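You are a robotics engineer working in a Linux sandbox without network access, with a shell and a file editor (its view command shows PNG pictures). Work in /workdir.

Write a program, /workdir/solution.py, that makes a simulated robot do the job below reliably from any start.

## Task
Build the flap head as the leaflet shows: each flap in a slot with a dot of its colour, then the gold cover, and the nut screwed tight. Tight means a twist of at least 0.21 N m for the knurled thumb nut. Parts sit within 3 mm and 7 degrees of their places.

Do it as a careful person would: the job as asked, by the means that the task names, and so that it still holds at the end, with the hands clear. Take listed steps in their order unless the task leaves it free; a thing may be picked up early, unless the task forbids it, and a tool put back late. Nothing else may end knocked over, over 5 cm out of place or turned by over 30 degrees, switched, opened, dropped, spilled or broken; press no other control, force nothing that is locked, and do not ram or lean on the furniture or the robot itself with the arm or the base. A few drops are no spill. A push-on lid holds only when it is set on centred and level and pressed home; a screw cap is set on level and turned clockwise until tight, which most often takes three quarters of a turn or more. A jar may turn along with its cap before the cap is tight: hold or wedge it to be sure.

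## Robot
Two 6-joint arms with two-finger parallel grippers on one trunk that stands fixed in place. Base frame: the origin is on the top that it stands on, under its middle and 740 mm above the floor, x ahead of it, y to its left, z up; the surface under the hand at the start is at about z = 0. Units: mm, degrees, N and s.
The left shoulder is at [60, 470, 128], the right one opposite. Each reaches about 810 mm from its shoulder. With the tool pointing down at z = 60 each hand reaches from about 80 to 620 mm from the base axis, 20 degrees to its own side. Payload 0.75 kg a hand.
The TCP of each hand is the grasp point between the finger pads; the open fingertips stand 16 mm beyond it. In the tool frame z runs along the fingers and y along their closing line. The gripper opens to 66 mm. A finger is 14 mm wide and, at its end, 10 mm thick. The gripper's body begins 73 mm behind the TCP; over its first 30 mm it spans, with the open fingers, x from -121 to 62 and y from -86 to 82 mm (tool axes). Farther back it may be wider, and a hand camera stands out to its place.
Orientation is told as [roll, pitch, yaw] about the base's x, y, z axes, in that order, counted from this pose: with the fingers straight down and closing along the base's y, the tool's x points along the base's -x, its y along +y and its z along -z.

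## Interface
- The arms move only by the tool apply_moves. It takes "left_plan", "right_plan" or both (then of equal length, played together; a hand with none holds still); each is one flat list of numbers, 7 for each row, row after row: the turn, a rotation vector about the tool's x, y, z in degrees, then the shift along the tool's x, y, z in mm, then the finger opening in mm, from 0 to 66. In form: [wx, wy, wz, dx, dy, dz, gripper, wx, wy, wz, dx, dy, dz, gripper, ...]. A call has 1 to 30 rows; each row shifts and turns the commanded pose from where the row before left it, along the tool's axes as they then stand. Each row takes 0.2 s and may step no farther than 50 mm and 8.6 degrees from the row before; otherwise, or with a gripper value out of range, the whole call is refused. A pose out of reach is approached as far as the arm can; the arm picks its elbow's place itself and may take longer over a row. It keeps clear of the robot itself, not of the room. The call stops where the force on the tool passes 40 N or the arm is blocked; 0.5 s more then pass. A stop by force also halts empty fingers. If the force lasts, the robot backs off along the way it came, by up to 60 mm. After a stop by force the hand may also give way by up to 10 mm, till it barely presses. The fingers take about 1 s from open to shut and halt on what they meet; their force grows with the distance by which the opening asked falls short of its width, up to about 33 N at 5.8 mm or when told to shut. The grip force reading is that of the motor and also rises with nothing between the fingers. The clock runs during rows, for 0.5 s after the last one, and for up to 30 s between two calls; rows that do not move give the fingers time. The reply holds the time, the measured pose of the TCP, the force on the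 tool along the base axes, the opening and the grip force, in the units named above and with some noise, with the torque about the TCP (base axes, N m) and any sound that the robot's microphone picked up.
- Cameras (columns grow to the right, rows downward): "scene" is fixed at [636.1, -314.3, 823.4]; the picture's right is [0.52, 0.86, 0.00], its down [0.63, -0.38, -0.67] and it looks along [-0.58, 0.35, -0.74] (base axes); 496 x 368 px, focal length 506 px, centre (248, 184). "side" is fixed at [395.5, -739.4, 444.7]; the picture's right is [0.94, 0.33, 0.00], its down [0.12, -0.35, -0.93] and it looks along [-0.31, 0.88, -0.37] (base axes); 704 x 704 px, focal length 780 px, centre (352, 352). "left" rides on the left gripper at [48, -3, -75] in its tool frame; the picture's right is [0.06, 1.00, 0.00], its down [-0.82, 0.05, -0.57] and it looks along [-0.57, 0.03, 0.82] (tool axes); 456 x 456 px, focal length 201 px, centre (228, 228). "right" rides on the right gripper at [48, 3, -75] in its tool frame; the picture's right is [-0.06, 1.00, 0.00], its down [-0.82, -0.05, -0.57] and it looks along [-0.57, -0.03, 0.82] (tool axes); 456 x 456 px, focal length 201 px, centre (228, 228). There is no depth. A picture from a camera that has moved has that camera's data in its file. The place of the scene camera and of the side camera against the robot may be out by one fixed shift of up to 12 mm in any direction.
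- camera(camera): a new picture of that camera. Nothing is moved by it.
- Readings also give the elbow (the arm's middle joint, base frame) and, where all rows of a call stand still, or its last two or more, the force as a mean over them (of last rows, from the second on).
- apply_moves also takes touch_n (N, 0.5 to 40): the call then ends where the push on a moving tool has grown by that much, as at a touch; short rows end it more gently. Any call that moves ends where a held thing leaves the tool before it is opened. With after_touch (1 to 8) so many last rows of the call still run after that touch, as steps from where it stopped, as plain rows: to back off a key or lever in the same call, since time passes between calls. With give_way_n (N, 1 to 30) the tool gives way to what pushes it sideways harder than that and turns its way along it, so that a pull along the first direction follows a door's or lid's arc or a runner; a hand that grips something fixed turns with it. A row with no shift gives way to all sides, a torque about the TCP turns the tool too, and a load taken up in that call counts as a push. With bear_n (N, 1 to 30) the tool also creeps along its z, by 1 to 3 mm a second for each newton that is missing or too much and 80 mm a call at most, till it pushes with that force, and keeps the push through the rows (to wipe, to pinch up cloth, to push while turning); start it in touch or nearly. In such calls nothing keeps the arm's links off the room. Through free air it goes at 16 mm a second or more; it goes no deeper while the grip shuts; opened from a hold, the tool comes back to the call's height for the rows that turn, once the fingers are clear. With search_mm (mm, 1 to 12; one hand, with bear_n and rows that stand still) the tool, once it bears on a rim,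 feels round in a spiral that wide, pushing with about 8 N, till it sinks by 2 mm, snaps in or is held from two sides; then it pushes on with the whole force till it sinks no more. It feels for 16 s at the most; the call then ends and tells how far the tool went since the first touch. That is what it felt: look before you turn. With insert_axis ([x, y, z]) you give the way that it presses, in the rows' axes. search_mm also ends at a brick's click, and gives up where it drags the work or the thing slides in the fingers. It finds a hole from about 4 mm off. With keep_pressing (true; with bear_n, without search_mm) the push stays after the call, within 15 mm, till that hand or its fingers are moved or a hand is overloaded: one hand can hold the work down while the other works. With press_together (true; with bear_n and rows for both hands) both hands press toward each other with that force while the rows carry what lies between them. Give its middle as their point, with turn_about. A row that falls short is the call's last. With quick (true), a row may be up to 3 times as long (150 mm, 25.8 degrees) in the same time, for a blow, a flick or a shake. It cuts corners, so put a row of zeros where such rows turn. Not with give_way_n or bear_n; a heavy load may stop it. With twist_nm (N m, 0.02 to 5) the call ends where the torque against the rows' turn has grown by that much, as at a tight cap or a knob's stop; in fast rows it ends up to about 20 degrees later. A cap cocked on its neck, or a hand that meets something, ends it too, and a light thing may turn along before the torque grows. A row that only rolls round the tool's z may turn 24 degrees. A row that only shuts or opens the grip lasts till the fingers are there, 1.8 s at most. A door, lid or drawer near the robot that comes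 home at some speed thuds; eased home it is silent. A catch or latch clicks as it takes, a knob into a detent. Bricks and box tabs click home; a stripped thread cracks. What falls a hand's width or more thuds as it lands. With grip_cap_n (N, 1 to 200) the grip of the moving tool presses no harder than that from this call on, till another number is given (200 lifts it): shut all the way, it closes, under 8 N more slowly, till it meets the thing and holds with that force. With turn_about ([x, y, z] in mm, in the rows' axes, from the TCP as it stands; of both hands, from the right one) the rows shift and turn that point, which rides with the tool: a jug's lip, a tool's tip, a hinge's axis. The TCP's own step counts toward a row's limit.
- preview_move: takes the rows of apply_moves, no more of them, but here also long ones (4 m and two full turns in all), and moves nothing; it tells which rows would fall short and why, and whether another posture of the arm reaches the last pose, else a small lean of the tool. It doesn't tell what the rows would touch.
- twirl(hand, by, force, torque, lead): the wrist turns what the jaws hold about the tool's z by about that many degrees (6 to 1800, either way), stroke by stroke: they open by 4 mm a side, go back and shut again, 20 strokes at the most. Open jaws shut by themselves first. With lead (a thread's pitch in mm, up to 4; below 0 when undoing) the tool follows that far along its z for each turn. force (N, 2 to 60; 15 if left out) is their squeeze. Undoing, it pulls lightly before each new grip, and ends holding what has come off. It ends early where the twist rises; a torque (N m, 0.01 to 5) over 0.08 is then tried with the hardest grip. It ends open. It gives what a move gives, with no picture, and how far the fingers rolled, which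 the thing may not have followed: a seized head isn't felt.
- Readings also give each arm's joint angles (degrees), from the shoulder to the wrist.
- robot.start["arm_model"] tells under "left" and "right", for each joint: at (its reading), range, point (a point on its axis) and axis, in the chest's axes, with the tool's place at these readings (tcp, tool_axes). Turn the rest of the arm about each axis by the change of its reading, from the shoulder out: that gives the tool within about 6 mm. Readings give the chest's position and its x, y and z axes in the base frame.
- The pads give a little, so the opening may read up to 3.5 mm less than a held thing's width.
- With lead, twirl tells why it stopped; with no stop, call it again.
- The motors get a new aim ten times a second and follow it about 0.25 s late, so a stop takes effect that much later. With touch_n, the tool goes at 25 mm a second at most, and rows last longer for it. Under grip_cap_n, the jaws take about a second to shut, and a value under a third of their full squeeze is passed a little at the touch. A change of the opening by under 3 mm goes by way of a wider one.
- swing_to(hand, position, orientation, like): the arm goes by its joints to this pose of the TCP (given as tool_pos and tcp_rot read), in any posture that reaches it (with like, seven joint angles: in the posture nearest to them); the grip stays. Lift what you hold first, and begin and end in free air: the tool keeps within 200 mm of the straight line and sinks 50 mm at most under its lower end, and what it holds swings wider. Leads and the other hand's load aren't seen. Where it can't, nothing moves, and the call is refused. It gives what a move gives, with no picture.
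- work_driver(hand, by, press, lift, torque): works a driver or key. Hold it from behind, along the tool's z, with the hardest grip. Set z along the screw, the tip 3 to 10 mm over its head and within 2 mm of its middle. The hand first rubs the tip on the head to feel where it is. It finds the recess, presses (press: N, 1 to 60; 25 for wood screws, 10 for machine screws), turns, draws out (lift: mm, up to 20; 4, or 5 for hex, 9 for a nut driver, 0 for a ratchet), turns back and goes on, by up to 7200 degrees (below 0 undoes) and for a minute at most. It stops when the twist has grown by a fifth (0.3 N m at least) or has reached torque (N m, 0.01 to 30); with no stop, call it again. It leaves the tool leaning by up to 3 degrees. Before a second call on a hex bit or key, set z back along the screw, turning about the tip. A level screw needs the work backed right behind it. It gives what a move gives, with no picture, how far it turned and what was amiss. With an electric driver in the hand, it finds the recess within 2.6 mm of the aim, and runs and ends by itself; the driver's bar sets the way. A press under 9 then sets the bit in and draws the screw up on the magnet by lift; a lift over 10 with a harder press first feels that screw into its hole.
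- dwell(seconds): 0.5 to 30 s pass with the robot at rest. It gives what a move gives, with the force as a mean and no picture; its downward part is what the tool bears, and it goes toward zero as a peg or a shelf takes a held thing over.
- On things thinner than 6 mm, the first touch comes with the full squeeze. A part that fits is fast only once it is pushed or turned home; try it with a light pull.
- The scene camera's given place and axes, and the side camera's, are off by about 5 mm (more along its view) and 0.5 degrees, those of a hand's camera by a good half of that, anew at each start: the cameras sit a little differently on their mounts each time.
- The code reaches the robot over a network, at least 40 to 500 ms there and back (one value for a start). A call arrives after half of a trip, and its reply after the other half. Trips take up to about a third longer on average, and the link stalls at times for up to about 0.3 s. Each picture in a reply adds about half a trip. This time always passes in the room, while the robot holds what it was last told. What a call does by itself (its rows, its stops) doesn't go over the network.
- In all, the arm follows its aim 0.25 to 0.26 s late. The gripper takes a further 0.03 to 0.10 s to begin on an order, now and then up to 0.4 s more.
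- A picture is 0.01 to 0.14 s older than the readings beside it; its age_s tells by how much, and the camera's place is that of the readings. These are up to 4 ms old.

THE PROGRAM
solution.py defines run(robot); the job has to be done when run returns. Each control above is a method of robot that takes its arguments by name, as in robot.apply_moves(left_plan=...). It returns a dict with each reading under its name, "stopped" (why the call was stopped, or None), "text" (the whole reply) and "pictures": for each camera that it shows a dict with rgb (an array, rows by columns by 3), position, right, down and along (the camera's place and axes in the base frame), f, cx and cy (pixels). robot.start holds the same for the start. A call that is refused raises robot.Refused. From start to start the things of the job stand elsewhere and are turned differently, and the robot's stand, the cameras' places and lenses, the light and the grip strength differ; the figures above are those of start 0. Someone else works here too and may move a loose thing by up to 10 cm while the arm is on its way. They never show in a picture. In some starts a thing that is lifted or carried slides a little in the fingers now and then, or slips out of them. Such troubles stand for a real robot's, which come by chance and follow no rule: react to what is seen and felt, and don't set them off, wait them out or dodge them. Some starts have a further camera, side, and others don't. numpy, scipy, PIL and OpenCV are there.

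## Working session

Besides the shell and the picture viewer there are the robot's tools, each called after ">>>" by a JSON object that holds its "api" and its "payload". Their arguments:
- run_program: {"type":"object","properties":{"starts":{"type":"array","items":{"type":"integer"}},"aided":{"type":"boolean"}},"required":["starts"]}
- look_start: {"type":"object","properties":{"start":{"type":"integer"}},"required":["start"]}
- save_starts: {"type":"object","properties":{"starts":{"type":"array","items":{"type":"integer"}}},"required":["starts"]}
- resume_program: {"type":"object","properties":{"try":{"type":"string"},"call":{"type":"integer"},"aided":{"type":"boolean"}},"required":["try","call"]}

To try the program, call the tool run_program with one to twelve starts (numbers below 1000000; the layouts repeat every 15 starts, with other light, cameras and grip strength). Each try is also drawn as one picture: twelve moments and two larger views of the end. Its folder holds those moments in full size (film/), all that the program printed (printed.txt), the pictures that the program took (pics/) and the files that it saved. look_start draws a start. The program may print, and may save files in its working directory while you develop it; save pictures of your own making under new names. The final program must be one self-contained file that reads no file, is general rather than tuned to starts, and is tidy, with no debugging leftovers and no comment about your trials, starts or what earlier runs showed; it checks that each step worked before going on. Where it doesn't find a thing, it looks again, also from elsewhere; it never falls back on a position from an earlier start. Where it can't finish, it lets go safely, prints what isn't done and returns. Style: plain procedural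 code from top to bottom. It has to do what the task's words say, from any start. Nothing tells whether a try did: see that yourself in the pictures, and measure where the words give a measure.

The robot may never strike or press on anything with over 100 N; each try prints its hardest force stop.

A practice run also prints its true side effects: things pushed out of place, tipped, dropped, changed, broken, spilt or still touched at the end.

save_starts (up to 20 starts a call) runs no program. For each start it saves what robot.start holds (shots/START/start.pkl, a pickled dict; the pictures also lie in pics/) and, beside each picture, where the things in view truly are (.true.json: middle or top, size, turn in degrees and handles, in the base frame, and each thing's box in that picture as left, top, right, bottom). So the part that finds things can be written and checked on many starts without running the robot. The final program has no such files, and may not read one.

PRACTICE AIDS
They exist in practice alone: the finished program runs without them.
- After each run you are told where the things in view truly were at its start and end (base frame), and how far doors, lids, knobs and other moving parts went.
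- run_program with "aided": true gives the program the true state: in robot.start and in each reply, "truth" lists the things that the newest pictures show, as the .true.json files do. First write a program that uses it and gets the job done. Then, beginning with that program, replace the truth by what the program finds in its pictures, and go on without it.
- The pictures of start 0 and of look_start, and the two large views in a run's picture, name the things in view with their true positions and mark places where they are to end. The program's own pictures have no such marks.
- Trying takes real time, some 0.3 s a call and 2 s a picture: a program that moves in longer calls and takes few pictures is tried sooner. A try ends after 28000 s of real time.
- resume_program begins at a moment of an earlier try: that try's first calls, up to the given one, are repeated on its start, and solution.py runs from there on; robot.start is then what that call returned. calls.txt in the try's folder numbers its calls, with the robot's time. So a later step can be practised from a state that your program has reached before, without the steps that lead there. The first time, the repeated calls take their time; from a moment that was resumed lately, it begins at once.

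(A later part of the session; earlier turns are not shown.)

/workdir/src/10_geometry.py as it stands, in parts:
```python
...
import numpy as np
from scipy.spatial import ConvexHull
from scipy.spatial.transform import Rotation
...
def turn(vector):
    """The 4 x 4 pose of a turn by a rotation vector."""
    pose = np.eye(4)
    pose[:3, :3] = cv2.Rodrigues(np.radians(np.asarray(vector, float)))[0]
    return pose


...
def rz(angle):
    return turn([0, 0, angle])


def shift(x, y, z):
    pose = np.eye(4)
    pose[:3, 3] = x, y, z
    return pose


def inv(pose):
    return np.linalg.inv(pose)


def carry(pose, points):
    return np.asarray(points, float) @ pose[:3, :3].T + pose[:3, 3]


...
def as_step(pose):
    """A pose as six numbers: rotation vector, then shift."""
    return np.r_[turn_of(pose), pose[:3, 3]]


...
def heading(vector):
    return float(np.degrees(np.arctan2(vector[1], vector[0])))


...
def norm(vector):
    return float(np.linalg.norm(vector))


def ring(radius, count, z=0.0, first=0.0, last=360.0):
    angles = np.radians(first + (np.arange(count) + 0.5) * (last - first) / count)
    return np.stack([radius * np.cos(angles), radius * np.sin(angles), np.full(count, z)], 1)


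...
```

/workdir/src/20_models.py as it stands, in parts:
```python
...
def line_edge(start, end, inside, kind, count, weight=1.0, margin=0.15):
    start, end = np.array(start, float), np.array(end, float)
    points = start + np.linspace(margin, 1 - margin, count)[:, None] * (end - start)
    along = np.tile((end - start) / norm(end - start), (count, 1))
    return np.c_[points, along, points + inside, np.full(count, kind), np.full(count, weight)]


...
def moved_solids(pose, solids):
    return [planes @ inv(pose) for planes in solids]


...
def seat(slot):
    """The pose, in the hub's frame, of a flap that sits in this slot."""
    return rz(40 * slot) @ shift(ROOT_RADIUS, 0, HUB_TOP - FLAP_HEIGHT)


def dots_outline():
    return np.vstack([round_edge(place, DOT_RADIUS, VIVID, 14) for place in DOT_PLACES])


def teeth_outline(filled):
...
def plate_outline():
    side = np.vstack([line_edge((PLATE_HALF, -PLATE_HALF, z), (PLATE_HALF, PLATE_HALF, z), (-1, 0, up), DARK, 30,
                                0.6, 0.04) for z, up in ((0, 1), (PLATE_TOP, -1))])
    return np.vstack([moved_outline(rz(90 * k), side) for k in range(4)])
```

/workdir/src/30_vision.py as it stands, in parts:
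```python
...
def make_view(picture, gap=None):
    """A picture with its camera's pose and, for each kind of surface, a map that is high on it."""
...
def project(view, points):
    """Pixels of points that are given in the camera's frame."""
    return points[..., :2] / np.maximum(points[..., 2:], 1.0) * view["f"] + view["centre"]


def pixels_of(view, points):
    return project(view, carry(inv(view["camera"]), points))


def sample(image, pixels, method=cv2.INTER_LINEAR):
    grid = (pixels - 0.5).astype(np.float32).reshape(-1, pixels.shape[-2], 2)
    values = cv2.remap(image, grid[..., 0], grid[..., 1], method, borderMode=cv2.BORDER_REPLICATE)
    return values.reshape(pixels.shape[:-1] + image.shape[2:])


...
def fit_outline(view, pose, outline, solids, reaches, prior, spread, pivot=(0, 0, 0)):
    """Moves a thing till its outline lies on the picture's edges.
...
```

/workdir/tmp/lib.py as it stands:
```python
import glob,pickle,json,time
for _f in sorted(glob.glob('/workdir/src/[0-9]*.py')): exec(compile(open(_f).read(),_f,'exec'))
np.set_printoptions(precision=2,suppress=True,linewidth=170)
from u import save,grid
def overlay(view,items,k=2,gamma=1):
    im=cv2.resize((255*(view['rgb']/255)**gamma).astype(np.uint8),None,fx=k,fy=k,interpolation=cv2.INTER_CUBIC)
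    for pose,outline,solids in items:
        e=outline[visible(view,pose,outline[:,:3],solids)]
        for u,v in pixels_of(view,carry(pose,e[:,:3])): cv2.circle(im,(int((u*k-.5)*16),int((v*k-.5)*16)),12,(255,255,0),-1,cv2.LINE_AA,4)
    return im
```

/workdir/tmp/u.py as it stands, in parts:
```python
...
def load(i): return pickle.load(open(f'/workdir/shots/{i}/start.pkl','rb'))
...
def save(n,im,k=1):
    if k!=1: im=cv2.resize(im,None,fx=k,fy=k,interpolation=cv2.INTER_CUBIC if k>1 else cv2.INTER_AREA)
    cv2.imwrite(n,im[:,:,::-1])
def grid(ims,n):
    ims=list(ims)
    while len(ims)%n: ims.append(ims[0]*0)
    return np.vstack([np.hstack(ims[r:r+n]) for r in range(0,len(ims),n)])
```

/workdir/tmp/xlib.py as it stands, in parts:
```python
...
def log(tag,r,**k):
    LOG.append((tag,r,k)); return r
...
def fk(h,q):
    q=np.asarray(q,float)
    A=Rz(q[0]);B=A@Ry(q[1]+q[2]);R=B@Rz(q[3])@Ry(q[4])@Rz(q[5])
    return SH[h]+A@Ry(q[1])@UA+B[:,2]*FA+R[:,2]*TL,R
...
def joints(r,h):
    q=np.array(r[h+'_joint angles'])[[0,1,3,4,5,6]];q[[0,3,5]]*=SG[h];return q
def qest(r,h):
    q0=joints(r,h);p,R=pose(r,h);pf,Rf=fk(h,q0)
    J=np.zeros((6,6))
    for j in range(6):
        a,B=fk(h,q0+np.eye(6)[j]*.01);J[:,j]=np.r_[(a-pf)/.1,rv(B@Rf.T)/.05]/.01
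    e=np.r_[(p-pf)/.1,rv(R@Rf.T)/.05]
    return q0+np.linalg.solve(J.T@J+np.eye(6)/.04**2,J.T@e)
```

View /workdir/tmp/z.png

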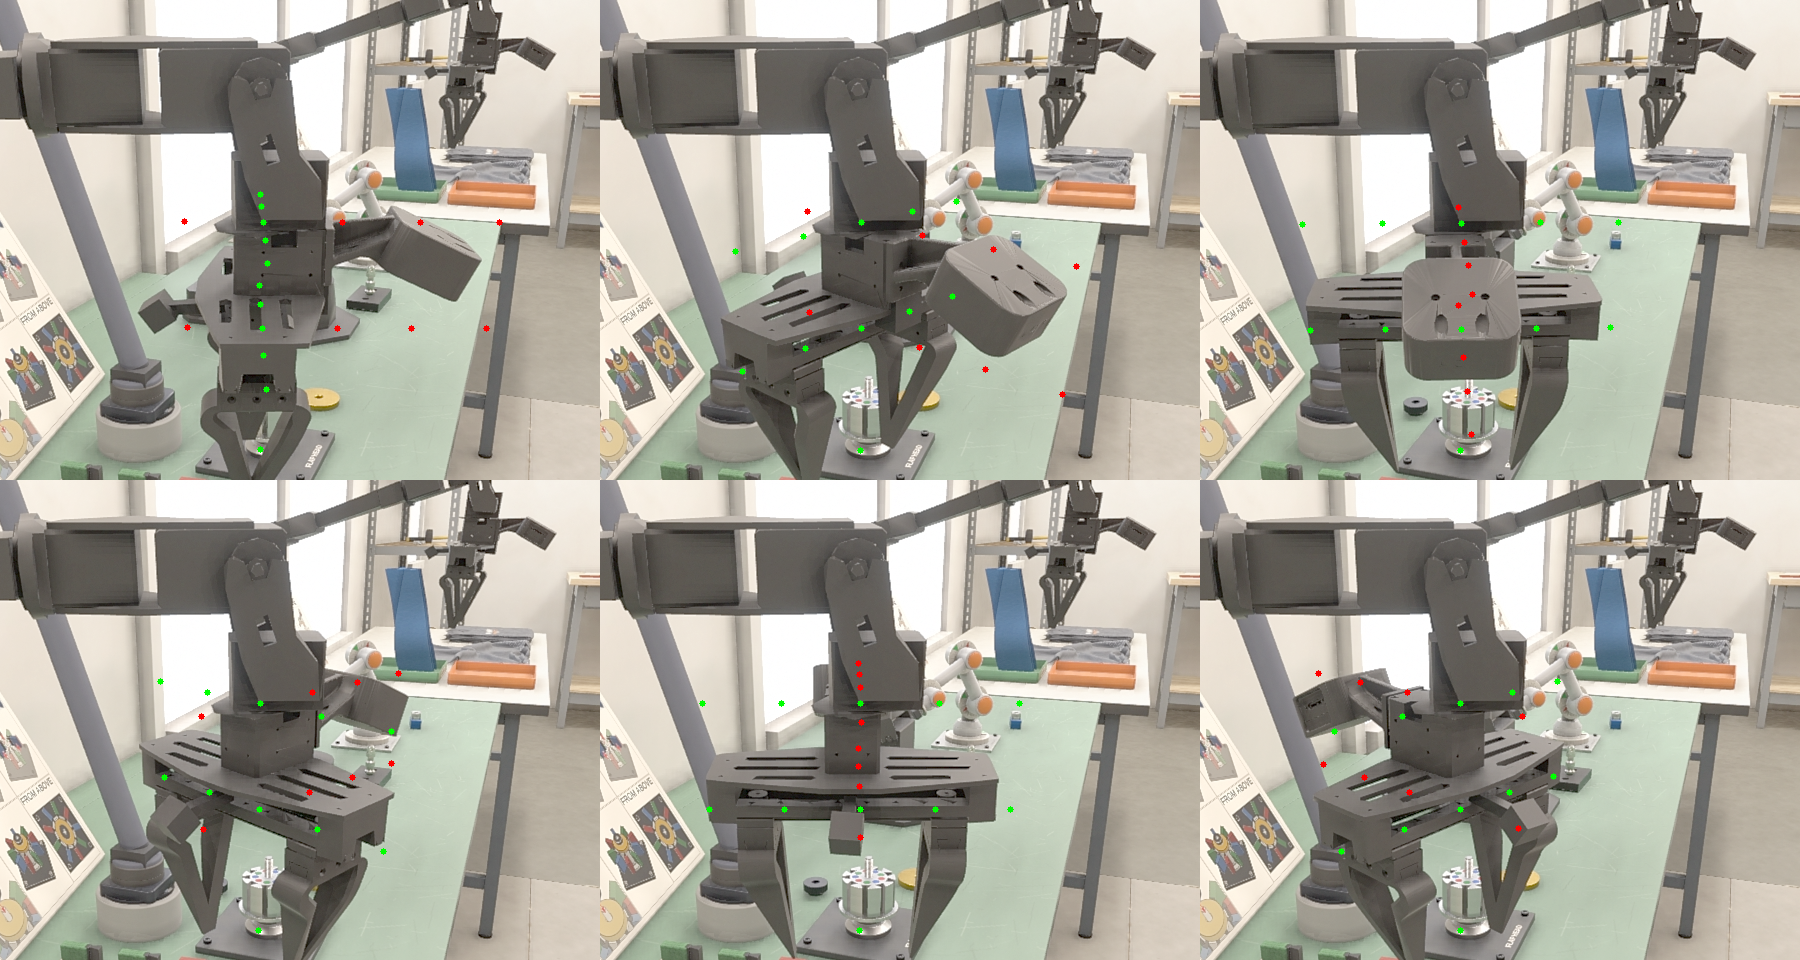

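```bash
cd /workdir && cat > src/40_finding.py <<'E'


# ---------------------------------------------------------------- finding things in a picture

def from_above(view, z, step):
    """The work area as if seen from above at this height, with the place of each cell."""
    x, y = np.meshgrid(np.arange(-120, 480, step), np.arange(-420, 420, step), indexing="ij")
    places = np.stack([x, y, np.full(x.shape, z)], -1)
    local = carry(inv(view["camera"]), places)
    pixels = project(view, local)
    seen = (local[..., 2] > 20) & (pixels > 1).all(-1) & (pixels < np.array(view["rgb"].shape[1::-1]) - 1).all(-1)
    return sample(view["rgb"], pixels.clip(-10, 2000)), places, seen


def hub_scene(flaps):
    """The hub's outline and solids, with flaps in these slots."""
    solids = HUB_SOLIDS + [planes for slot in flaps for planes in moved_solids(seat(slot), FLAP_SOLIDS)]
    return np.vstack([dots_outline(), teeth_outline(flaps), plate_outline()]), solids


def find_hub(view):
    """Seeks the ring of dots whose colours go round three times, and fits the hub to it."""
    step = 1.5
    rgb, places, seen = from_above(view, HUB_TOP, step)
    hue = (rgb @ np.exp(2j * np.pi * np.arange(3) / 3)) / (rgb.mean(-1) + 40) * seen
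    cells = np.arange(-16, 17) * step
    spot = cells[:, None] + 1j * cells[None, :]
    band = np.exp(-((np.abs(spot) - DOT_RING) / 4) ** 2)
    answers = [fftconvolve(hue, band / band.sum() * np.exp(-3j * way * np.angle(-spot)), "same") for way in (1, -1)]
    score = np.maximum(*np.abs(answers)) - 0.6 * fftconvolve(np.abs(hue), np.abs(spot) < 7, "same") / 69
    best, best_share = None, 0.6
    for _ in range(4):
        cell = np.unravel_index(score.argmax(), score.shape)
        score[np.linalg.norm(places - places[cell], axis=2) < 30] = -np.inf
        way = 0 if abs(answers[0][cell]) > abs(answers[1][cell]) else 1
        angle = np.degrees(np.angle(answers[way][cell])) / (3 if way else -3)
        sight = places[cell] - view["camera"][:3, 3]
        for farther in (0.0, -0.07, 0.07):
            guess = shift(*(places[cell] + farther * sight - [0, 0, HUB_TOP])) @ rz(angle)
            pose, share = fit_outline(view, guess, np.vstack([dots_outline(), teeth_outline([])]), HUB_SOLIDS,
                                      [3, 3, 2, 2], guess, [3, 3, 5, 8, 8, 15], (0, 0, HUB_TOP))
            if share > best_share:
                best, best_share = pose, share
        if best is not None:
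            break
    if best is None:
        return None
    outline, solids = hub_scene([])
    fits = [fit_outline(view, best @ rz(40 * slot), outline, solids, [6, 4, 3, 2], best @ rz(40 * slot),
                        [3, 3, 2, 5, 5, 8], (0, 0, HUB_TOP)) for slot in range(9)]
    return max(fits, key=lambda fit: fit[1])[0]
E
sed -i 's/^from scipy.spatial import ConvexHull/from scipy.signal import fftconvolve\nfrom scipy.spatial import ConvexHull/' src/10_geometry.py
cd tmp; cat > h1.py <<'E'
from lib import *
import xlib
def fingers(gap):
    E=[]
    for s in (1,-1):
        y=gap/2+.52
        E+=[line_edge((6.84,s*y,17.2),(-2.53,s*y,17.2),(0,s,0),DARK,8,margin=.25),
            line_edge((-2.53,s*y,17.2),(-15.49,s*(y+2.97),-27.8),(0,s,0),DARK,20,margin=.06),
            line_edge((6.84,s*(y+4.07),17.2),(12.6,s*(y+7.17),-2.8),(0,0,-1),DARK,16,margin=.1)]
    return np.vstack(E)
def tool(r,h):
    p,R=xlib.pose(r,h);T=np.eye(4);T[:3,:3]=R;T[:3,3]=p;return T
OBS={}
for run in ('004_start0','005_start0','005_start5','005_start9'):
    L=pickle.load(open(f'../runs/{run}/log.pkl','rb'));O=[];mount={}
    for i,(t,r,k) in enumerate(L):
        if t!='cam': continue
        h=list(r['pictures'])[0]
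        if h not in('left','right'): continue
        v=make_view(r['pictures'][h]);T=tool(L[i-1][1],h)
        if h not in mount:
            P=max((fit_outline(v,T@shift(*d),fingers(66),[],[12,8,5,3,2],T,[.3,.3,.3,4,3,5],(48,0,-75)) for d in [(0,0,0),(3,0,-4),(-3,0,4),(0,2,0),(0,-2,0)]),key=lambda a:a[1])
            mount[h]=inv(P[0])@v['camera'];print(run,h,P[1],mount[h][:3,3])
        v['camera']=T@mount[h]
        t0=time.time();H=find_hub(v)
        if H is None: print(i,None);continue
        o,s=hub_scene([]);H,sh=fit_outline(v,H,o,s,[3,2],H,[3,3,3,5,5,5])
        print(i,h,T[:3,3],as_step(H),round(sh,2),round(time.time()-t0,2))
        if sh>.8: O.append((h,xlib.qest(L[i-1][1],h),inv(T)@H))
    OBS[run]=O
pickle.dump(OBS,open('obs.pkl','wb'))
E
python h1.py
```

```text
004_start0 right 0.9545454545454546 [ 46.45   0.55 -74.95]
2 right [151.4 -22.8 216.3] [ -1.02  -2.51  -0.49 169.07  17.54   0.76] 0.94 0.95
4 right [144.1 -40.4 151.6] [ -0.92  -2.53   0.19 166.04  19.3    0.54] 0.95 0.9
6 right [138.8 -89.1 123.8] [ -0.86  -2.51   0.7  163.66  20.4    0.25] 0.92 0.91
8 right [ 142.5 -103.8   88.8] [ -0.97  -2.79   0.96 162.25  21.47   1.25] 0.95 0.65
10 right [228.2 -70.5 188.4] [ -1.99  -2.88  -0.15 167.93  14.34  -5.73] 0.99 0.64
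12 right [203.1 -70.9 125.2] [ -1.83  -2.56   0.52 163.74  16.68  -4.07] 0.99 0.57
14 right [232.  -63.5 107.9] [ -1.01  -2.95   0.41 162.8   20.5   -1.29] 0.95 0.66
16 right [228.5 -58.5 141.4] [ -1.62  -2.43   0.34 162.32  17.16  -3.9 ] 0.9 0.84
18 right [132.5 -99.2 163.1] [ -1.12  -2.07   0.3  164.84  18.89  -0.41] 0.99 0.64
20 None
22 None
24 None
26 None
28 None
30 right [ 132.5 -205.1   82.9] [ -0.68  -1.99   1.58 158.02  20.38  -0.71] 0.89 0.97
32 None
34 None
37 right [196.3  17.7 121.8] [ -1.46  -2.74   0.08 164.16  17.74  -1.67] 1.0 0.87
39 right [201.6  19.2 112.9] [ -0.53  -2.74   0.02 163.63  22.15   2.11] 0.85 0.75
41 right [185.2  49.1 121.5] [ -1.1   -2.82  -0.14 163.85  18.52  -0.44] 1.0 0.88
43 right [190.9  49.9 111.8] [ -0.55  -2.4    0.34 162.04  22.1    1.22] 0.87 0.74
45 right [157.5  67.7 111.1] [ -0.84  -2.12   0.67 160.22  20.98   0.32] 0.91 0.74
47 right [130.6  58.9 120.9] [ -0.41  -2.46  -0.13 162.74  20.09   2.03] 1.0 0.98
49 right [124.6  61.2 111.1] [ -1.13  -2.01   0.82 159.31  18.88  -0.67] 0.87 0.61
52 right [153.9 -27.6 117.5] [ -1.53  -2.3    0.52 163.47  17.84  -0.41] 0.96 0.88
004_start0 left 1.0 [ 50.4   -3.3  -79.52]
56 left [171.2 166.2 146.9] [ -2.39   0.67   3.15 156.68   5.33   9.8 ] 0.95 0.96
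58 left [173.9 182.2  90.9] [ -2.48   0.4    3.3  158.93   8.06  11.12] 0.91 0.97
60 None
62 None
65 None
67 None
69 None
72 left [153.  -15.7 133.8] [ -2.58   1.04   2.93 146.15   7.7    2.3 ] 0.99 0.9
74 left [199.5  21.  111.3] [ -2.53   0.42   2.99 150.25   6.8    3.98] 1.0 0.96
005_start0 right 0.9886363636363636 [ 46.45   0.5  -74.92]
1 right [190.8  48.1 136.5] [ -1.08  -2.76  -0.37 164.22  18.15  -0.8 ] 1.0 0.97
3 right [191.7  49.  137.2] [ -1.09  -2.8   -0.36 164.29  18.06  -0.9 ] 1.0 0.65
9 right [185.2  45.4 131.3] [ -1.11  -2.83  -0.21 164.26  18.31  -0.69] 1.0 0.82
15 right [178.2  43.1 120.3] [ -1.12  -2.87  -0.17 164.04  18.17  -0.28] 1.0 0.66
21 right [180.   45.3 120.3] [ -1.11  -2.79  -0.21 163.83  18.39  -0.51] 1.0 0.81
27 right [187.   50.3 131.1] [ -1.25  -2.7   -0.27 163.78  17.57  -1.36] 1.0 0.84
33 right [195.1  51.1 145. ] [ -1.11  -2.75  -0.42 164.59  18.07  -1.04] 1.0 0.82
39 right [202.9  53.  156.8] [ -1.04  -2.78  -0.44 164.81  18.1   -1.2 ] 0.98 0.82
45 right [200.7  51.1 154.6] [ -1.06  -2.81  -0.47 164.88  18.04  -1.32] 0.99 0.86
51 right [194.9  49.5 147.6] [ -1.12  -2.82  -0.38 164.92  18.11  -1.13] 1.0 0.66
57 right [185.8  45.8 133. ] [ -1.09  -2.76  -0.24 164.09  18.38  -0.81] 1.0 0.74
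63 right [177.2  41.9 116.9] [ -1.11  -2.84  -0.16 163.73  18.39  -0.65] 0.99 0.91
71 right [184.2  43.3 121.9] [ -1.07  -2.84  -0.24 163.64  18.62  -0.59] 1.0 0.91
78 right [189.5  41.4 125.6] [ -1.09  -2.83  -0.28 163.91  18.55  -0.87] 1.0 0.92
85 right [189.6  37.4 125.4] [ -1.1   -2.93  -0.25 163.92  18.68  -0.68] 1.0 0.84
92 right [194.2  38.5 133.4] [ -1.08  -2.87  -0.36 164.35  18.62  -0.79] 1.0 0.85
99 right [195.6  39.1 139.7] [ -1.04  -2.86  -0.32 164.74  18.46  -0.78] 1.0 0.86
106 right [197.2  37.4 133.1] [ -1.1   -2.91  -0.37 164.55  18.54  -0.89] 1.0 0.86
113 right [199.   38.2 137.3] [ -1.1   -2.93  -0.32 164.45  18.62  -1.07] 0.99 0.88
120 right [196.2  42.7 142.5] [ -0.95  -2.85  -0.39 164.89  18.7   -0.75] 1.0 0.93
127 right [199.3  35.5 143.9] [ -1.05  -2.86  -0.4  164.66  18.66  -0.94] 0.99 0.91
134 right [198.8  31.9 136.3] [ -1.09  -2.9   -0.3  164.81  18.49  -0.79] 0.99 0.95
005_start5 right 1.0 [ 46.01   2.28 -73.36]
1 right [189.  48. 137.] [  2.52   2.56  -0.7  143.57  28.06   3.42] 1.0 0.63
3 right [189.7  50.  138.1] [  2.5    2.58  -0.7  143.35  27.86   3.45] 1.0 0.63
9 right [186.6  47.2 133.8] [  2.51   2.6   -0.73 143.58  28.04   3.56] 1.0 0.77
15 right [179.4  43.9 119.9] [  2.53   2.6   -0.77 144.38  27.53   3.16] 1.0 0.92
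21 right [181.9  46.2 126.2] [  2.34   2.6   -0.73 144.    26.99   3.21] 1.0 0.92
27 right [187.8  51.2 133.8] [  2.48   2.6   -0.74 143.66  27.95   3.19] 1.0 0.92
33 right [196.2  52.7 144. ] [  2.49   2.52  -0.56 143.46  28.14   3.7 ] 1.0 0.88
39 right [203.1  54.4 158. ] [  2.58   2.44  -0.49 142.99  28.67   3.67] 0.99 0.82
45 right [201.4  51.6 154.4] [  2.54   2.49  -0.49 143.    28.78   3.79] 0.99 0.84
51 right [194.2  49.6 146.7] [  2.64   2.56  -0.58 143.43  28.69   5.27] 1.0 0.9
57 right [186.6  46.  133. ] [  2.49   2.61  -0.7  143.66  27.77   3.66] 1.0 0.95
63 right [178.9  44.2 119.3] [  2.44   2.62  -0.77 144.16  27.48   3.44] 1.0 0.93
71 right [186.6  44.1 126.3] [  2.36   2.62  -0.69 143.77  26.76   2.9 ] 1.0 0.97
78 right [195.2  42.4 139.9] [  2.51   2.53  -0.58 143.63  28.26   3.37] 0.99 0.92
85 right [196.2  41.1 153.7] [  2.43   2.58  -0.36 142.71  28.34   3.22] 1.0 0.91
92 right [201.5  34.6 168. ] [  2.45   2.52  -0.23 142.87  28.8    3.52] 1.0 0.9
99 right [202.6  33.5 184.5] [  2.28   2.37  -0.08 143.05  28.24   3.15] 0.99 0.92
106 right [203.6  34.7 204. ] [  2.38   2.28   0.29 142.96  29.64   3.21] 1.0 0.83
113 right [206.3  32.3 239.9] [  2.28   1.96   0.89 144.34  32.26   5.  ] 0.96 0.84
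120 right [209.7  30.1 232. ] [  2.18   2.03   0.83 144.19  30.76   2.43] 0.95 0.89
127 right [213.9  27.6 199.8] [  2.31   2.27   0.42 143.5   29.12   2.94] 0.99 0.88
134 right [218.2  20.2 167. ] [  2.32   2.41   0.04 143.58  27.66   2.83] 0.97 0.79
005_start9 right 1.0 [ 49.27   2.43 -77.  ]
1 right [187.6  45.2 132.7] [ 0.64  2.67 -0.84 97.47 70.01  5.66] 0.88 0.68
3 right [188.1  47.2 136.9] [ 0.64  2.6  -0.78 97.42 70.19  5.34] 0.92 0.55
9 right [186.1  45.4 129.6] [ 0.7   2.57 -0.83 98.15 70.56  6.3 ] 0.91 0.58
15 right [179.3  43.2 117.1] [ 0.57  2.67 -0.88 98.44 69.85  5.43] 0.85 0.65
21 right [181.3  45.9 119.5] [ 0.65  2.62 -0.85 98.25 69.94  5.52] 0.84 0.85
27 right [188.5  48.1 126.6] [ 0.67  2.68 -0.83 97.81 70.16  5.6 ] 0.85 0.85
33 right [197.3  51.6 141.1] [ 0.56  2.62 -0.73 96.78 69.79  5.63] 0.9 0.75
39 right [205.4  53.6 155. ] [ 0.57  2.59 -0.66 96.45 70.06  5.73] 0.9 0.51
45 right [202.1  49.3 150.9] [ 0.66  2.59 -0.69 96.73 70.53  5.84] 0.9 0.66
51 right [194.   48.4 142.6] [ 0.84  2.56 -0.72 97.58 71.07  6.73] 0.88 0.84
57 right [186.3  44.5 127.7] [ 0.67  2.61 -0.86 98.04 70.19  5.58] 0.86 0.99
63 right [178.2  42.9 116.3] [ 0.56  2.6  -0.94 98.39 69.8   5.44] 0.86 1.01
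71 right [181.3  45.2 118. ] [ 0.55  2.65 -0.89 98.08 69.59  5.42] 0.82 0.96
78 right [199.3  43.9 120.4] [ 0.65  2.59 -0.92 98.21 70.06  5.34] 0.92 0.79
85 right [211.2  44.3 128.1] [ 0.67  2.55 -0.81 97.6  70.2   5.67] 0.9 0.53
92 right [218.9  35.7 131. ] [ 0.65  2.56 -0.67 97.75 69.81  5.65] 1.0 0.68
99 None
106 None
113 None
120 None
127 None
134 None
```

```bash
cd /workdir/tmp; cat > h2.py <<'E'
from lib import *
import xlib
from scipy.optimize import least_squares
OBS=pickle.load(open('obs.pkl','rb'))
def FK(h,q):
    p,R=xlib.fk(h,q);T=np.eye(4);T[:3,:3]=R;T[:3,3]=p;return T
def models(name,h,q,x):
    if name=='joints': return FK(h,q+x[:6])
    T=FK(h,q)
    if name=='base': return turn(x[:3])@T
    back={'wrist':199.8,'tcp':0,'mid':100}[name]
    w=T[:3,3]-back*T[:3,2]
    A=rz(q[0]);return shift(*w)@A@turn(x[:3])@inv(A)@shift(*-w)@T@rz(x[3])
for key,O,h in (('s0',OBS['004_start0']+OBS['005_start0'][::3],'right'),('s0L',OBS['004_start0'],'left'),('s5',OBS['005_start5'],'right'),('s9',OBS['005_start9'],'right')):
    O=[o for o in O if o[0]==h]
    for name in ('joints','wrist','mid','tcp','base'):
        def f(x):
            H=shift(x[6],x[7],x[9])@rz(x[8]);r=[]
            for _,q,M in O:
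                D=inv(H@shift(0,0,75))@models(name,h,q,x)@M@shift(0,0,75)
                s=as_step(D);r.append(np.r_[s[:3]/.2,s[3:]/.5])
            return np.r_[np.concatenate(r),x[:6]/2,x[9]/(1 if name=='joints' else 20)]
        s=least_squares(f,np.r_[np.zeros(6),150,20,0,0]);r=s.fun[:-7].reshape(-1,6)*[.2,.2,.2,.5,.5,.5]
        print(key,name,s.x,'rms',r.std(0))
E
python h2.py
```

```text
s0 joints [ -0.    -0.38   0.59   2.84  -0.67  -0.82 148.56  23.21   0.65   0.59] rms [0.21 0.21 0.08 0.56 0.4  0.51]
s0 wrist [  2.8   -0.4   -1.04  -0.9    0.     0.   148.75  24.87   0.02   0.46] rms [0.22 0.25 0.5  0.82 0.53 0.66]
s0 mid [  2.81  -0.41  -1.67  -1.43   0.    -0.   153.28  23.18  -0.09   0.57] rms [0.23 0.24 0.49 0.84 0.5  0.93]
s0 tcp [  2.77  -0.4   -1.51  -1.4   -0.     0.   157.77  21.38   0.04   0.65] rms [0.23 0.24 0.49 1.03 0.84 1.41]
s0 base [  1.09   2.58   0.    -0.    -0.    -0.   163.42  18.98   0.18  -7.66] rms [0.36 0.28 0.51 2.04 1.31 1.77]
s0L joints [ -0.    -0.01   0.67   1.42   1.52   1.92 152.94  22.41   0.8    0.21] rms [0.11 0.11 0.05 0.26 0.39 0.32]
s0L wrist [  1.39   2.13  -1.21   1.41  -0.     0.   153.32  21.48   0.45   3.45] rms [0.12 0.13 0.16 0.17 0.58 0.23]
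s0L mid [  1.4    2.13  -1.26   1.53  -0.     0.   151.79  17.33   0.27   3.26] rms [0.12 0.13 0.16 0.24 0.65 0.24]
s0L tcp [  1.4    2.13  -1.4    1.58   0.     0.   150.22  13.18   0.09   3.06] rms [0.12 0.13 0.16 0.34 0.72 0.25]
s0L base [  2.49  -0.57  -0.    -0.     0.    -0.   152.9    6.68   3.06   8.55] rms [0.07 0.26 0.15 4.75 1.27 3.71]
s5 joints [ -0.     1.09  -1.39  -3.07   2.11   0.04 159.09  16.93  -0.95   0.15] rms [0.07 0.04 0.06 0.23 0.38 0.52]
s5 wrist [ -3.07   1.52   5.23  -1.02   0.     0.   162.74  10.65   5.92   3.22] rms [0.16 0.16 0.49 0.81 0.62 0.49]
s5 mid [ -2.97   1.65   5.61   0.44   0.    -0.   157.03  14.56   4.85   2.67] rms [0.09 0.17 0.51 0.81 0.72 0.72]
s5 tcp [ -2.9    1.68   0.78  -0.35  -0.     0.   150.43  21.03   0.8    2.15] rms [0.12 0.16 0.5  1.1  0.69 1.03]
s5 base [ -2.43  -2.49   0.     0.    -0.     0.   143.22  28.65  -0.32   8.5 ] rms [0.12 0.16 0.5  0.5  1.26 0.6 ]
s9 joints [  0.     0.31  -0.25  -2.71  -0.04   0.11 112.92  67.64  -0.99   0.15] rms [0.08 0.05 0.03 0.21 0.22 0.33]
s9 wrist [ -2.7    0.03  -0.42   0.26   0.    -0.   112.78  67.27  -1.46   1.74] rms [0.08 0.05 0.08 0.22 0.21 0.32]
s9 mid [ -2.7    0.02  -0.07   0.19   0.    -0.   108.13  67.87  -1.05   1.49] rms [0.08 0.05 0.08 0.21 0.21 0.44]
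s9 tcp [ -2.68   0.02   0.25   0.3    0.     0.   103.49  68.69  -0.83   1.25] rms [0.08 0.05 0.08 0.2  0.22 0.6 ]
s9 base [-0.65 -2.63 -0.   -0.    0.    0.   97.3  70.14 -0.78  9.4 ] rms [0.08 0.05 0.08 0.61 0.26 0.33]
```

```bash
cd /workdir && cat > src/50_arms.py <<'E'


# ---------------------------------------------------------------- the arms' build and the room they need

SHOULDERS = {"left": (60, 470, 128), "right": (60, -470, 128)}
UPPER_ARM, FOREARM, HAND = (59.55, 0, 300), 300.0, 199.8
LOWEST, HIGHEST = np.array([-170, -100, 30, -160, 20, -174]), np.array([170, 66, 170, 160, 123, 174])
WIDE_OPEN = 66.0

# Balls (x, y, z, radius) that enclose the gripper, in the tool's frame.
GRIPPER = np.array([(0, y, -84, 20) for y in range(-64, 65, 16)]
                   + [(x, y, -84, 17) for x in (-17, 17) for y in (-30, 0, 30)]
                   + [(x, y, z, 16) for x, z in ((-100, -103), (-106, -110), (-90, -115), (-78, -124)) for y in (-9, 9)]
                   + [(-50, 0, -122, 16), (54, 0, -80, 13), (0, 0, -112, 32), (0, 0, -160, 38), (0, 0, -200, 38)],
                   float)
MAST_FOOT, MAST_WAY, MAST_RADIUS = np.array([-5.0, 0, 105]), carry(ry(-15), [0, 0, 1]), 17.0


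def forward(name, joints):
    q1, q2, q3, q4, q5, q6 = joints
    return (shift(*SHOULDERS[name]) @ rz(q1) @ ry(q2) @ shift(*UPPER_ARM) @ ry(q3) @ shift(0, 0, FOREARM)
            @ rz(q4) @ ry(q5) @ rz(q6) @ shift(0, 0, HAND))


def backward(name, pose):
    """The joint angles, elbow up, for a pose of the tool; a pose too far off gives a stretched arm."""
    wrist = carry(pose, [0, 0, -HAND]) - SHOULDERS[name]
    upper, crank = norm(UPPER_ARM), np.arctan2(UPPER_ARM[0], UPPER_ARM[2])
    bend = np.arccos(np.clip((wrist @ wrist - upper ** 2 - FOREARM ** 2) / (2 * upper * FOREARM), -1, 1))
    rise = (np.arctan2(norm(wrist[:2]), wrist[2])
            - np.arctan2(FOREARM * np.sin(bend), upper + FOREARM * np.cos(bend)))
    q1, q2, q3 = heading(wrist), np.degrees(rise - crank), np.degrees(bend + crank)
    hand = inv(rz(q1) @ ry(q2 + q3)) @ pose
    return np.array([q1, q2, q3, heading(hand[:, 2]), np.degrees(np.arccos(np.clip(hand[2, 2], -1, 1))),
                     heading([-hand[2, 0], hand[2, 1]])])


def jacobian(name, joints):
    """The tool's step, in its own axes, for a degree of each joint."""
    back = inv(forward(name, joints))
    return np.stack([as_step(back @ forward(name, joints + 0.01 * unit)) for unit in np.eye(6)], 1) / 0.01


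def joints_for(arm, pose):
    """The readings at which the tool truly has this pose."""
    return backward(arm["name"], pose) - arm["offsets"]


def pose_at(arm, joints):
    return forward(arm["name"], joints + arm["offsets"])


def spare_angle(joints):
    return float(min((joints - LOWEST).min(), (HIGHEST - joints).min()))


def to_post(points, centre, radius, top):
    """Distances to an upright cylinder that stands on the bench."""
    out, up = np.linalg.norm(points[:, :2] - centre[:2], axis=1) - radius, points[:, 2] - top
    return np.hypot(out.clip(0), up.clip(0)) + np.maximum(out, up).clip(None, 0)


def to_mast(points):
    along = ((points - MAST_FOOT) @ MAST_WAY).clip(0)
    pole = np.linalg.norm(points - MAST_FOOT - along[:, None] * MAST_WAY, axis=1) - MAST_RADIUS
    return np.minimum.reduce([pole, to_post(points, np.zeros(2), 51, 42), to_post(points, np.zeros(2), 38, 100)])


def finger_balls(gap):
    return np.array([(1, s * (gap / 2 + out), z, radius) for s in (1, -1)
                     for out, z, radius in ((4, 10, 8), (6, -4, 12), (8, -22, 18), (12, -50, 27))])


def clearance(arm, pose, gap):
    """How far the hand is from the mast, and its body from the hub and from what stands on the bench."""
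    body, fingers = carry(pose, GRIPPER[:, :3]), finger_balls(gap)
    gaps = [to_mast(body) - GRIPPER[:, 3], to_mast(carry(pose, fingers[:, :3])) - fingers[:, 3],
            body[:, 2] - GRIPPER[:, 3] - arm["floor"]]
    if arm["hub"] is not None:
        gaps += [to_post(body, arm["hub"][:3, 3], radius, top) - GRIPPER[:, 3]
                 for radius, top in ((ROOT_RADIUS + FLAP_LENGTH, HUB_TOP), (STUD_RADIUS, STUD_TOP))]
    return float(min(gap.min() for gap in gaps))
E
cd tmp; cat > v3.py <<'E'
from lib import *
import u,xlib
ims=[]
def balls(im,v,P,r,col):
    c=carry(inv(v['camera']),P)
    for p,cc,rr in zip(pixels_of(v,P),c,r): cv2.circle(im,tuple(p.astype(int).tolist()),int(rr*v['f']/cc[2]),col,1)
for i in (0,7,9,1,5,12):
    s=u.load(i);v=make_view(s['pictures']['side']);im=(255*(v['rgb']/255)**.7).astype(np.uint8).copy()
    balls(im,v,MAST_FOOT+np.arange(0,400,40)[:,None]*MAST_WAY,[17]*10,(255,0,0))
    for r,z in ((51,42),(38,100),(51,0)):
        for p in pixels_of(v,ring(r,30,z)): cv2.circle(im,tuple(p.astype(int).tolist()),1,(255,0,0),-1)
    for h in('left','right'):
        T=forward(h,xlib.joints(s,h));B=np.vstack([GRIPPER,finger_balls(66)]);balls(im,v,carry(T,B[:,:3]),B[:,3],(0,255,255))
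        assert norm(backward(h,T)-xlib.joints(s,h))<1e-6
    ims.append(im)
save('z.png',grid(ims,3),.85)
E
python v3.py
```

```text
(no output)
```

View /workdir/tmp/z.png

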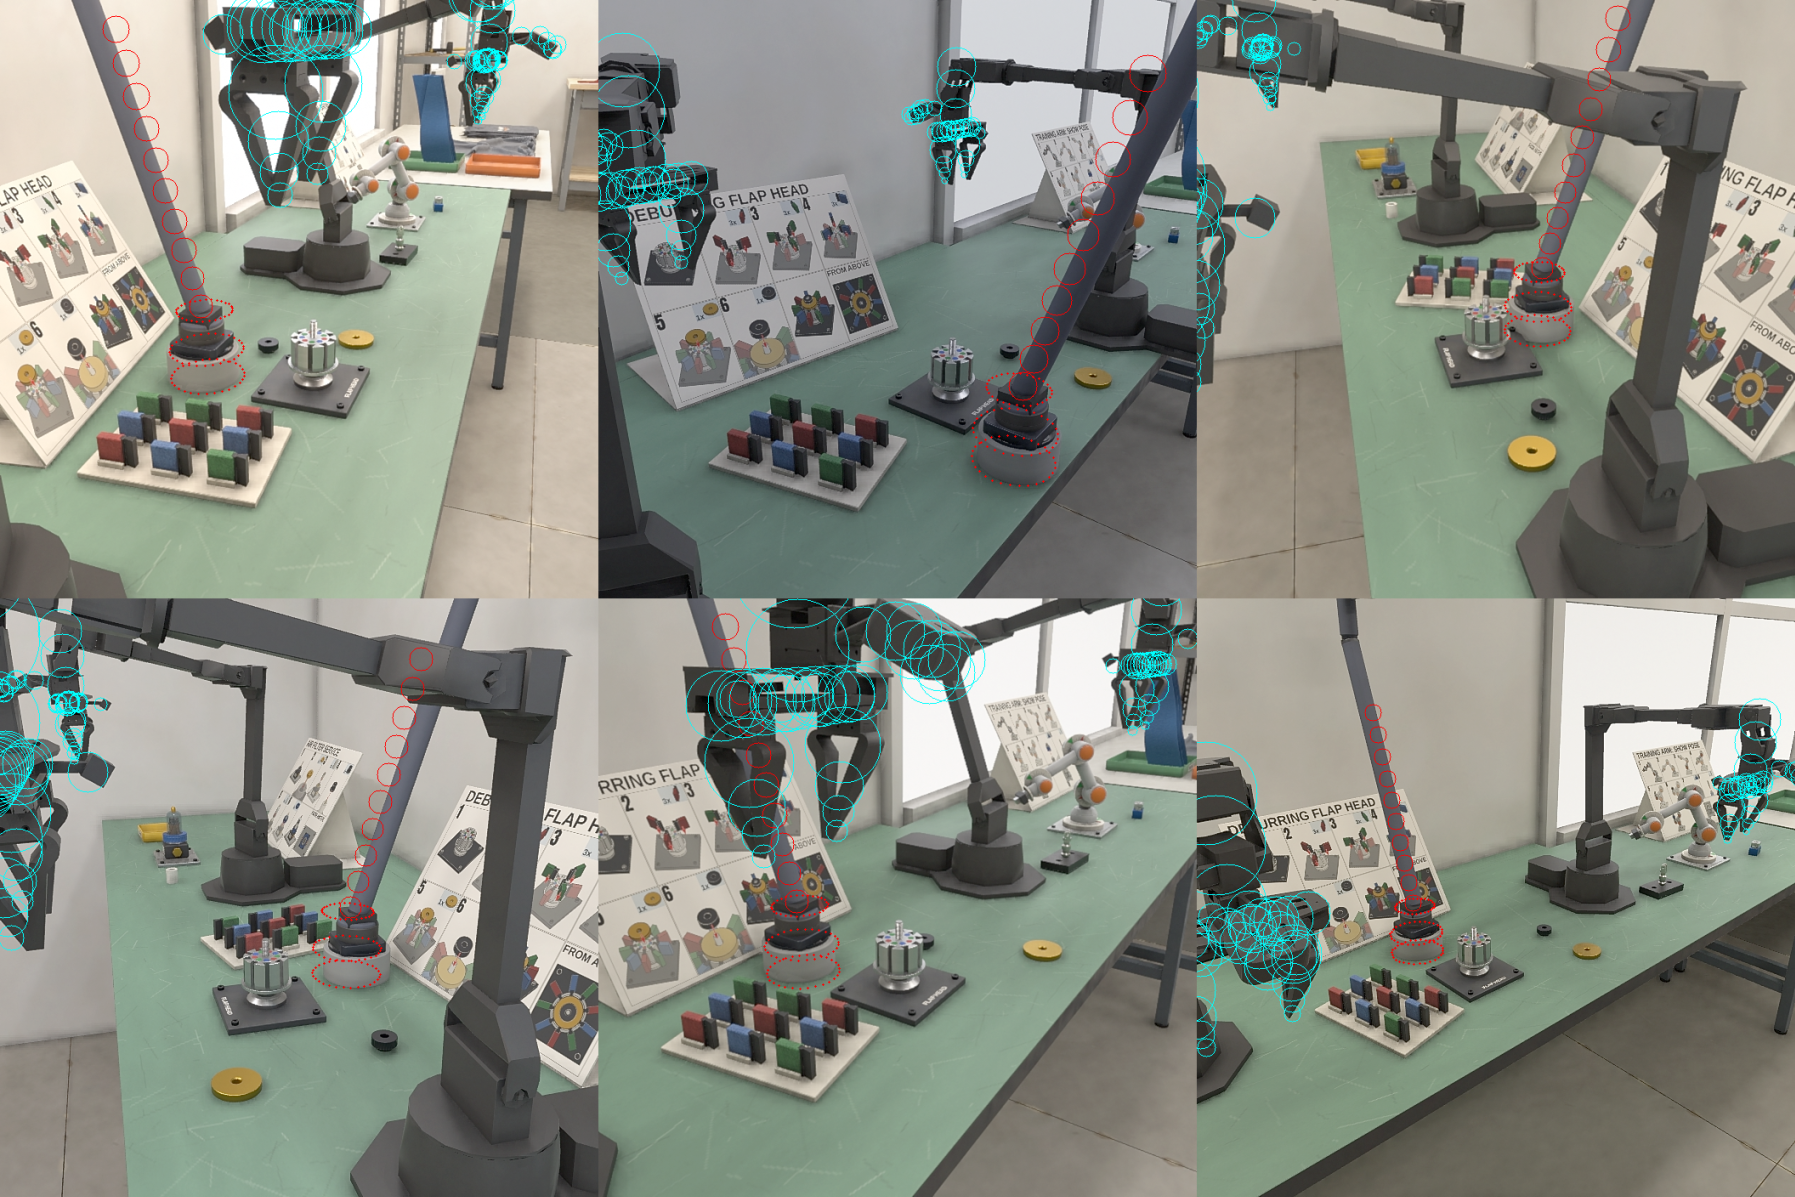

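```bash
cd /workdir && sed -i 's/carry(ry(-15), \[0, 0, 1\])/carry(ry(-19), [0, 0, 1])/' src/50_arms.py && cd tmp && cat > g2.py <<'E'
from lib import *
import u
def grasp(lean):
    d=5-max(0,lean-15)*.13; a=np.radians(lean)
    tz=-(d+11.8*np.sin(a))/(np.cos(a)-.288*np.sin(a));tx=11.8-.288*tz
    return shift(12.5+tx*np.cos(a)-tz*np.sin(a),0,FLAP_HEIGHT-d)@ry(-lean)@DOWN
hubs={}
for i in range(15):
    s=u.load(i);o=[]
    for c in('side','scene'):
        H=find_hub(make_view(s['pictures'][c]))
        if H is not None: o.append(carry(H,[0,0,75])[:2])
    print(i,o);hubs[i]=np.mean(o,0) if o else None
for i,h in [*hubs.items(),('a',(100,65)),('b',(115,0)),('c',(105,40))]:
    if h is None: continue
    H=shift(*h,0)@rz(180 if i==7 else 0);arm={'name':'left' if i==7 else 'right','offsets':np.zeros(6),'floor':45,'hub':H};out=[]
    for slot in range(9):
        ok=[]
        for lean in range(-20,41,5):
            T=H@seat(slot)@grasp(lean)
            Ts=[shift(0,0,z)@T for z in (0,25,50)]
            if min(clearance(arm,t,18) for t in Ts)>12 and min(spare_angle(joints_for(arm,t)) for t in Ts)>0 and joints_for(arm,Ts[2])[2]>42: ok.append(lean)
        out.append(f'{ok[0]}..{ok[-1]}' if ok else 'NONE')
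    print(i,np.round(h),out)
E
python g2.py
```

```text
0 [array([146.83,  25.44]), array([147.68,  24.61])]
1 [array([141.75,  74.66]), array([149.45,  67.83])]
2 [array([162.89,  15.07]), array([152.06,  21.48])]
3 [array([153.54,  13.8 ]), array([160.62,  22.66])]
4 [array([113.19,  62.86]), array([103.07,  64.89])]
5 [array([148.17,  21.1 ]), array([114.38,  -4.42])]
6 [array([155.96,  73.43]), array([161.87,  81.19])]
7 [array([142.41, -77.3 ]), array([154.06, -73.29])]
8 [array([151.6 ,  77.35]), array([143.47,  82.9 ])]
9 [array([98.73, 68.21]), array([100.56,  79.48])]
10 [array([ 36.15, 131.77]), array([70.53, 42.07])]
11 [array([148.57,  76.4 ]), array([115.42,  24.12])]
12 [array([148.9 ,  24.71])]
13 [array([148.04,  21.16]), array([143.55,  10.26])]
14 [array([151.41,  22.05]), array([156.13,  15.23])]
0 [147.  25.] ['-20..35', '0..35', '0..35', '0..35', '-20..35', '10..35', '-20..35', '-20..35', '-20..35']
1 [146.  71.] ['10..35', '15..35', '15..35', '15..35', '10..35', '5..15', '-20..15', '-20..15', '-20..15']
2 [157.  18.] ['-20..35', '-5..35', '0..35', '-5..35', '-20..35', '0..35', '-20..35', '-20..35', '-20..35']
3 [157.  18.] ['-20..35', '-5..35', '0..35', '-5..35', '-20..35', '0..35', '-20..35', '-20..35', '-20..35']
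4 [108.  64.] ['-15..35', '10..35', '10..35', '10..35', '0..35', '20..30', '0..20', '-20..20', '-20..25']
5 [131.   8.] ['-20..35', '-10..35', '-5..35', '-10..35', '-10..35', '10..35', '-20..35', '-20..35', '-20..35']
6 [159.  77.] ['20..35', '20..35', '20..35', '20..35', '20..35', '0..10', '-20..10', '-20..10', '-20..10']
7 [148. -75.] ['-20..20', '15..35', '15..35', '15..35', '15..35', '-20..15', '-20..15', 'NONE', '-5..15']
8 [148.  80.] ['20..35', '20..35', '20..35', '20..35', '20..35', '5..10', '-20..10', '-20..10', '-20..10']
9 [100.  74.] ['0..35', '15..35', '15..35', '15..35', '10..35', 'NONE', '0..15', '-20..15', '-20..20']
10 [53. 87.] ['30..35', '20..35', '20..35', '20..35', '35..35', 'NONE', 'NONE', 'NONE', '-20..10']
11 [132.  50.] ['-20..35', '5..35', '10..35', '5..35', '-15..35', '15..35', '-20..25', '-20..25', '-20..35']
12 [149.  25.] ['-20..35', '0..35', '0..35', '0..35', '-20..35', '10..35', '-20..35', '-20..35', '-20..35']
13 [146.  16.] ['-20..35', '-5..35', '0..35', '-5..35', '-20..35', '5..35', '-20..35', '-20..35', '-20..35']
14 [154.  19.] ['-20..35', '-5..35', '0..35', '-5..35', '-20..35', '5..35', '-20..35', '-20..35', '-20..35']
a [100  65] ['-15..35', '10..35', '10..35', '10..35', '0..35', '25..30', '10..20', '-20..20', '-20..25']
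b [115   0] ['-20..35', '-15..35', '-5..35', '-10..35', '20..25', '20..25', '-20..35', '-20..35', '-20..35']
c [105  40] ['-20..35', '0..35', '5..35', '0..35', '20..35', 'NONE', '20..30', '-20..30', '-20..35']
```

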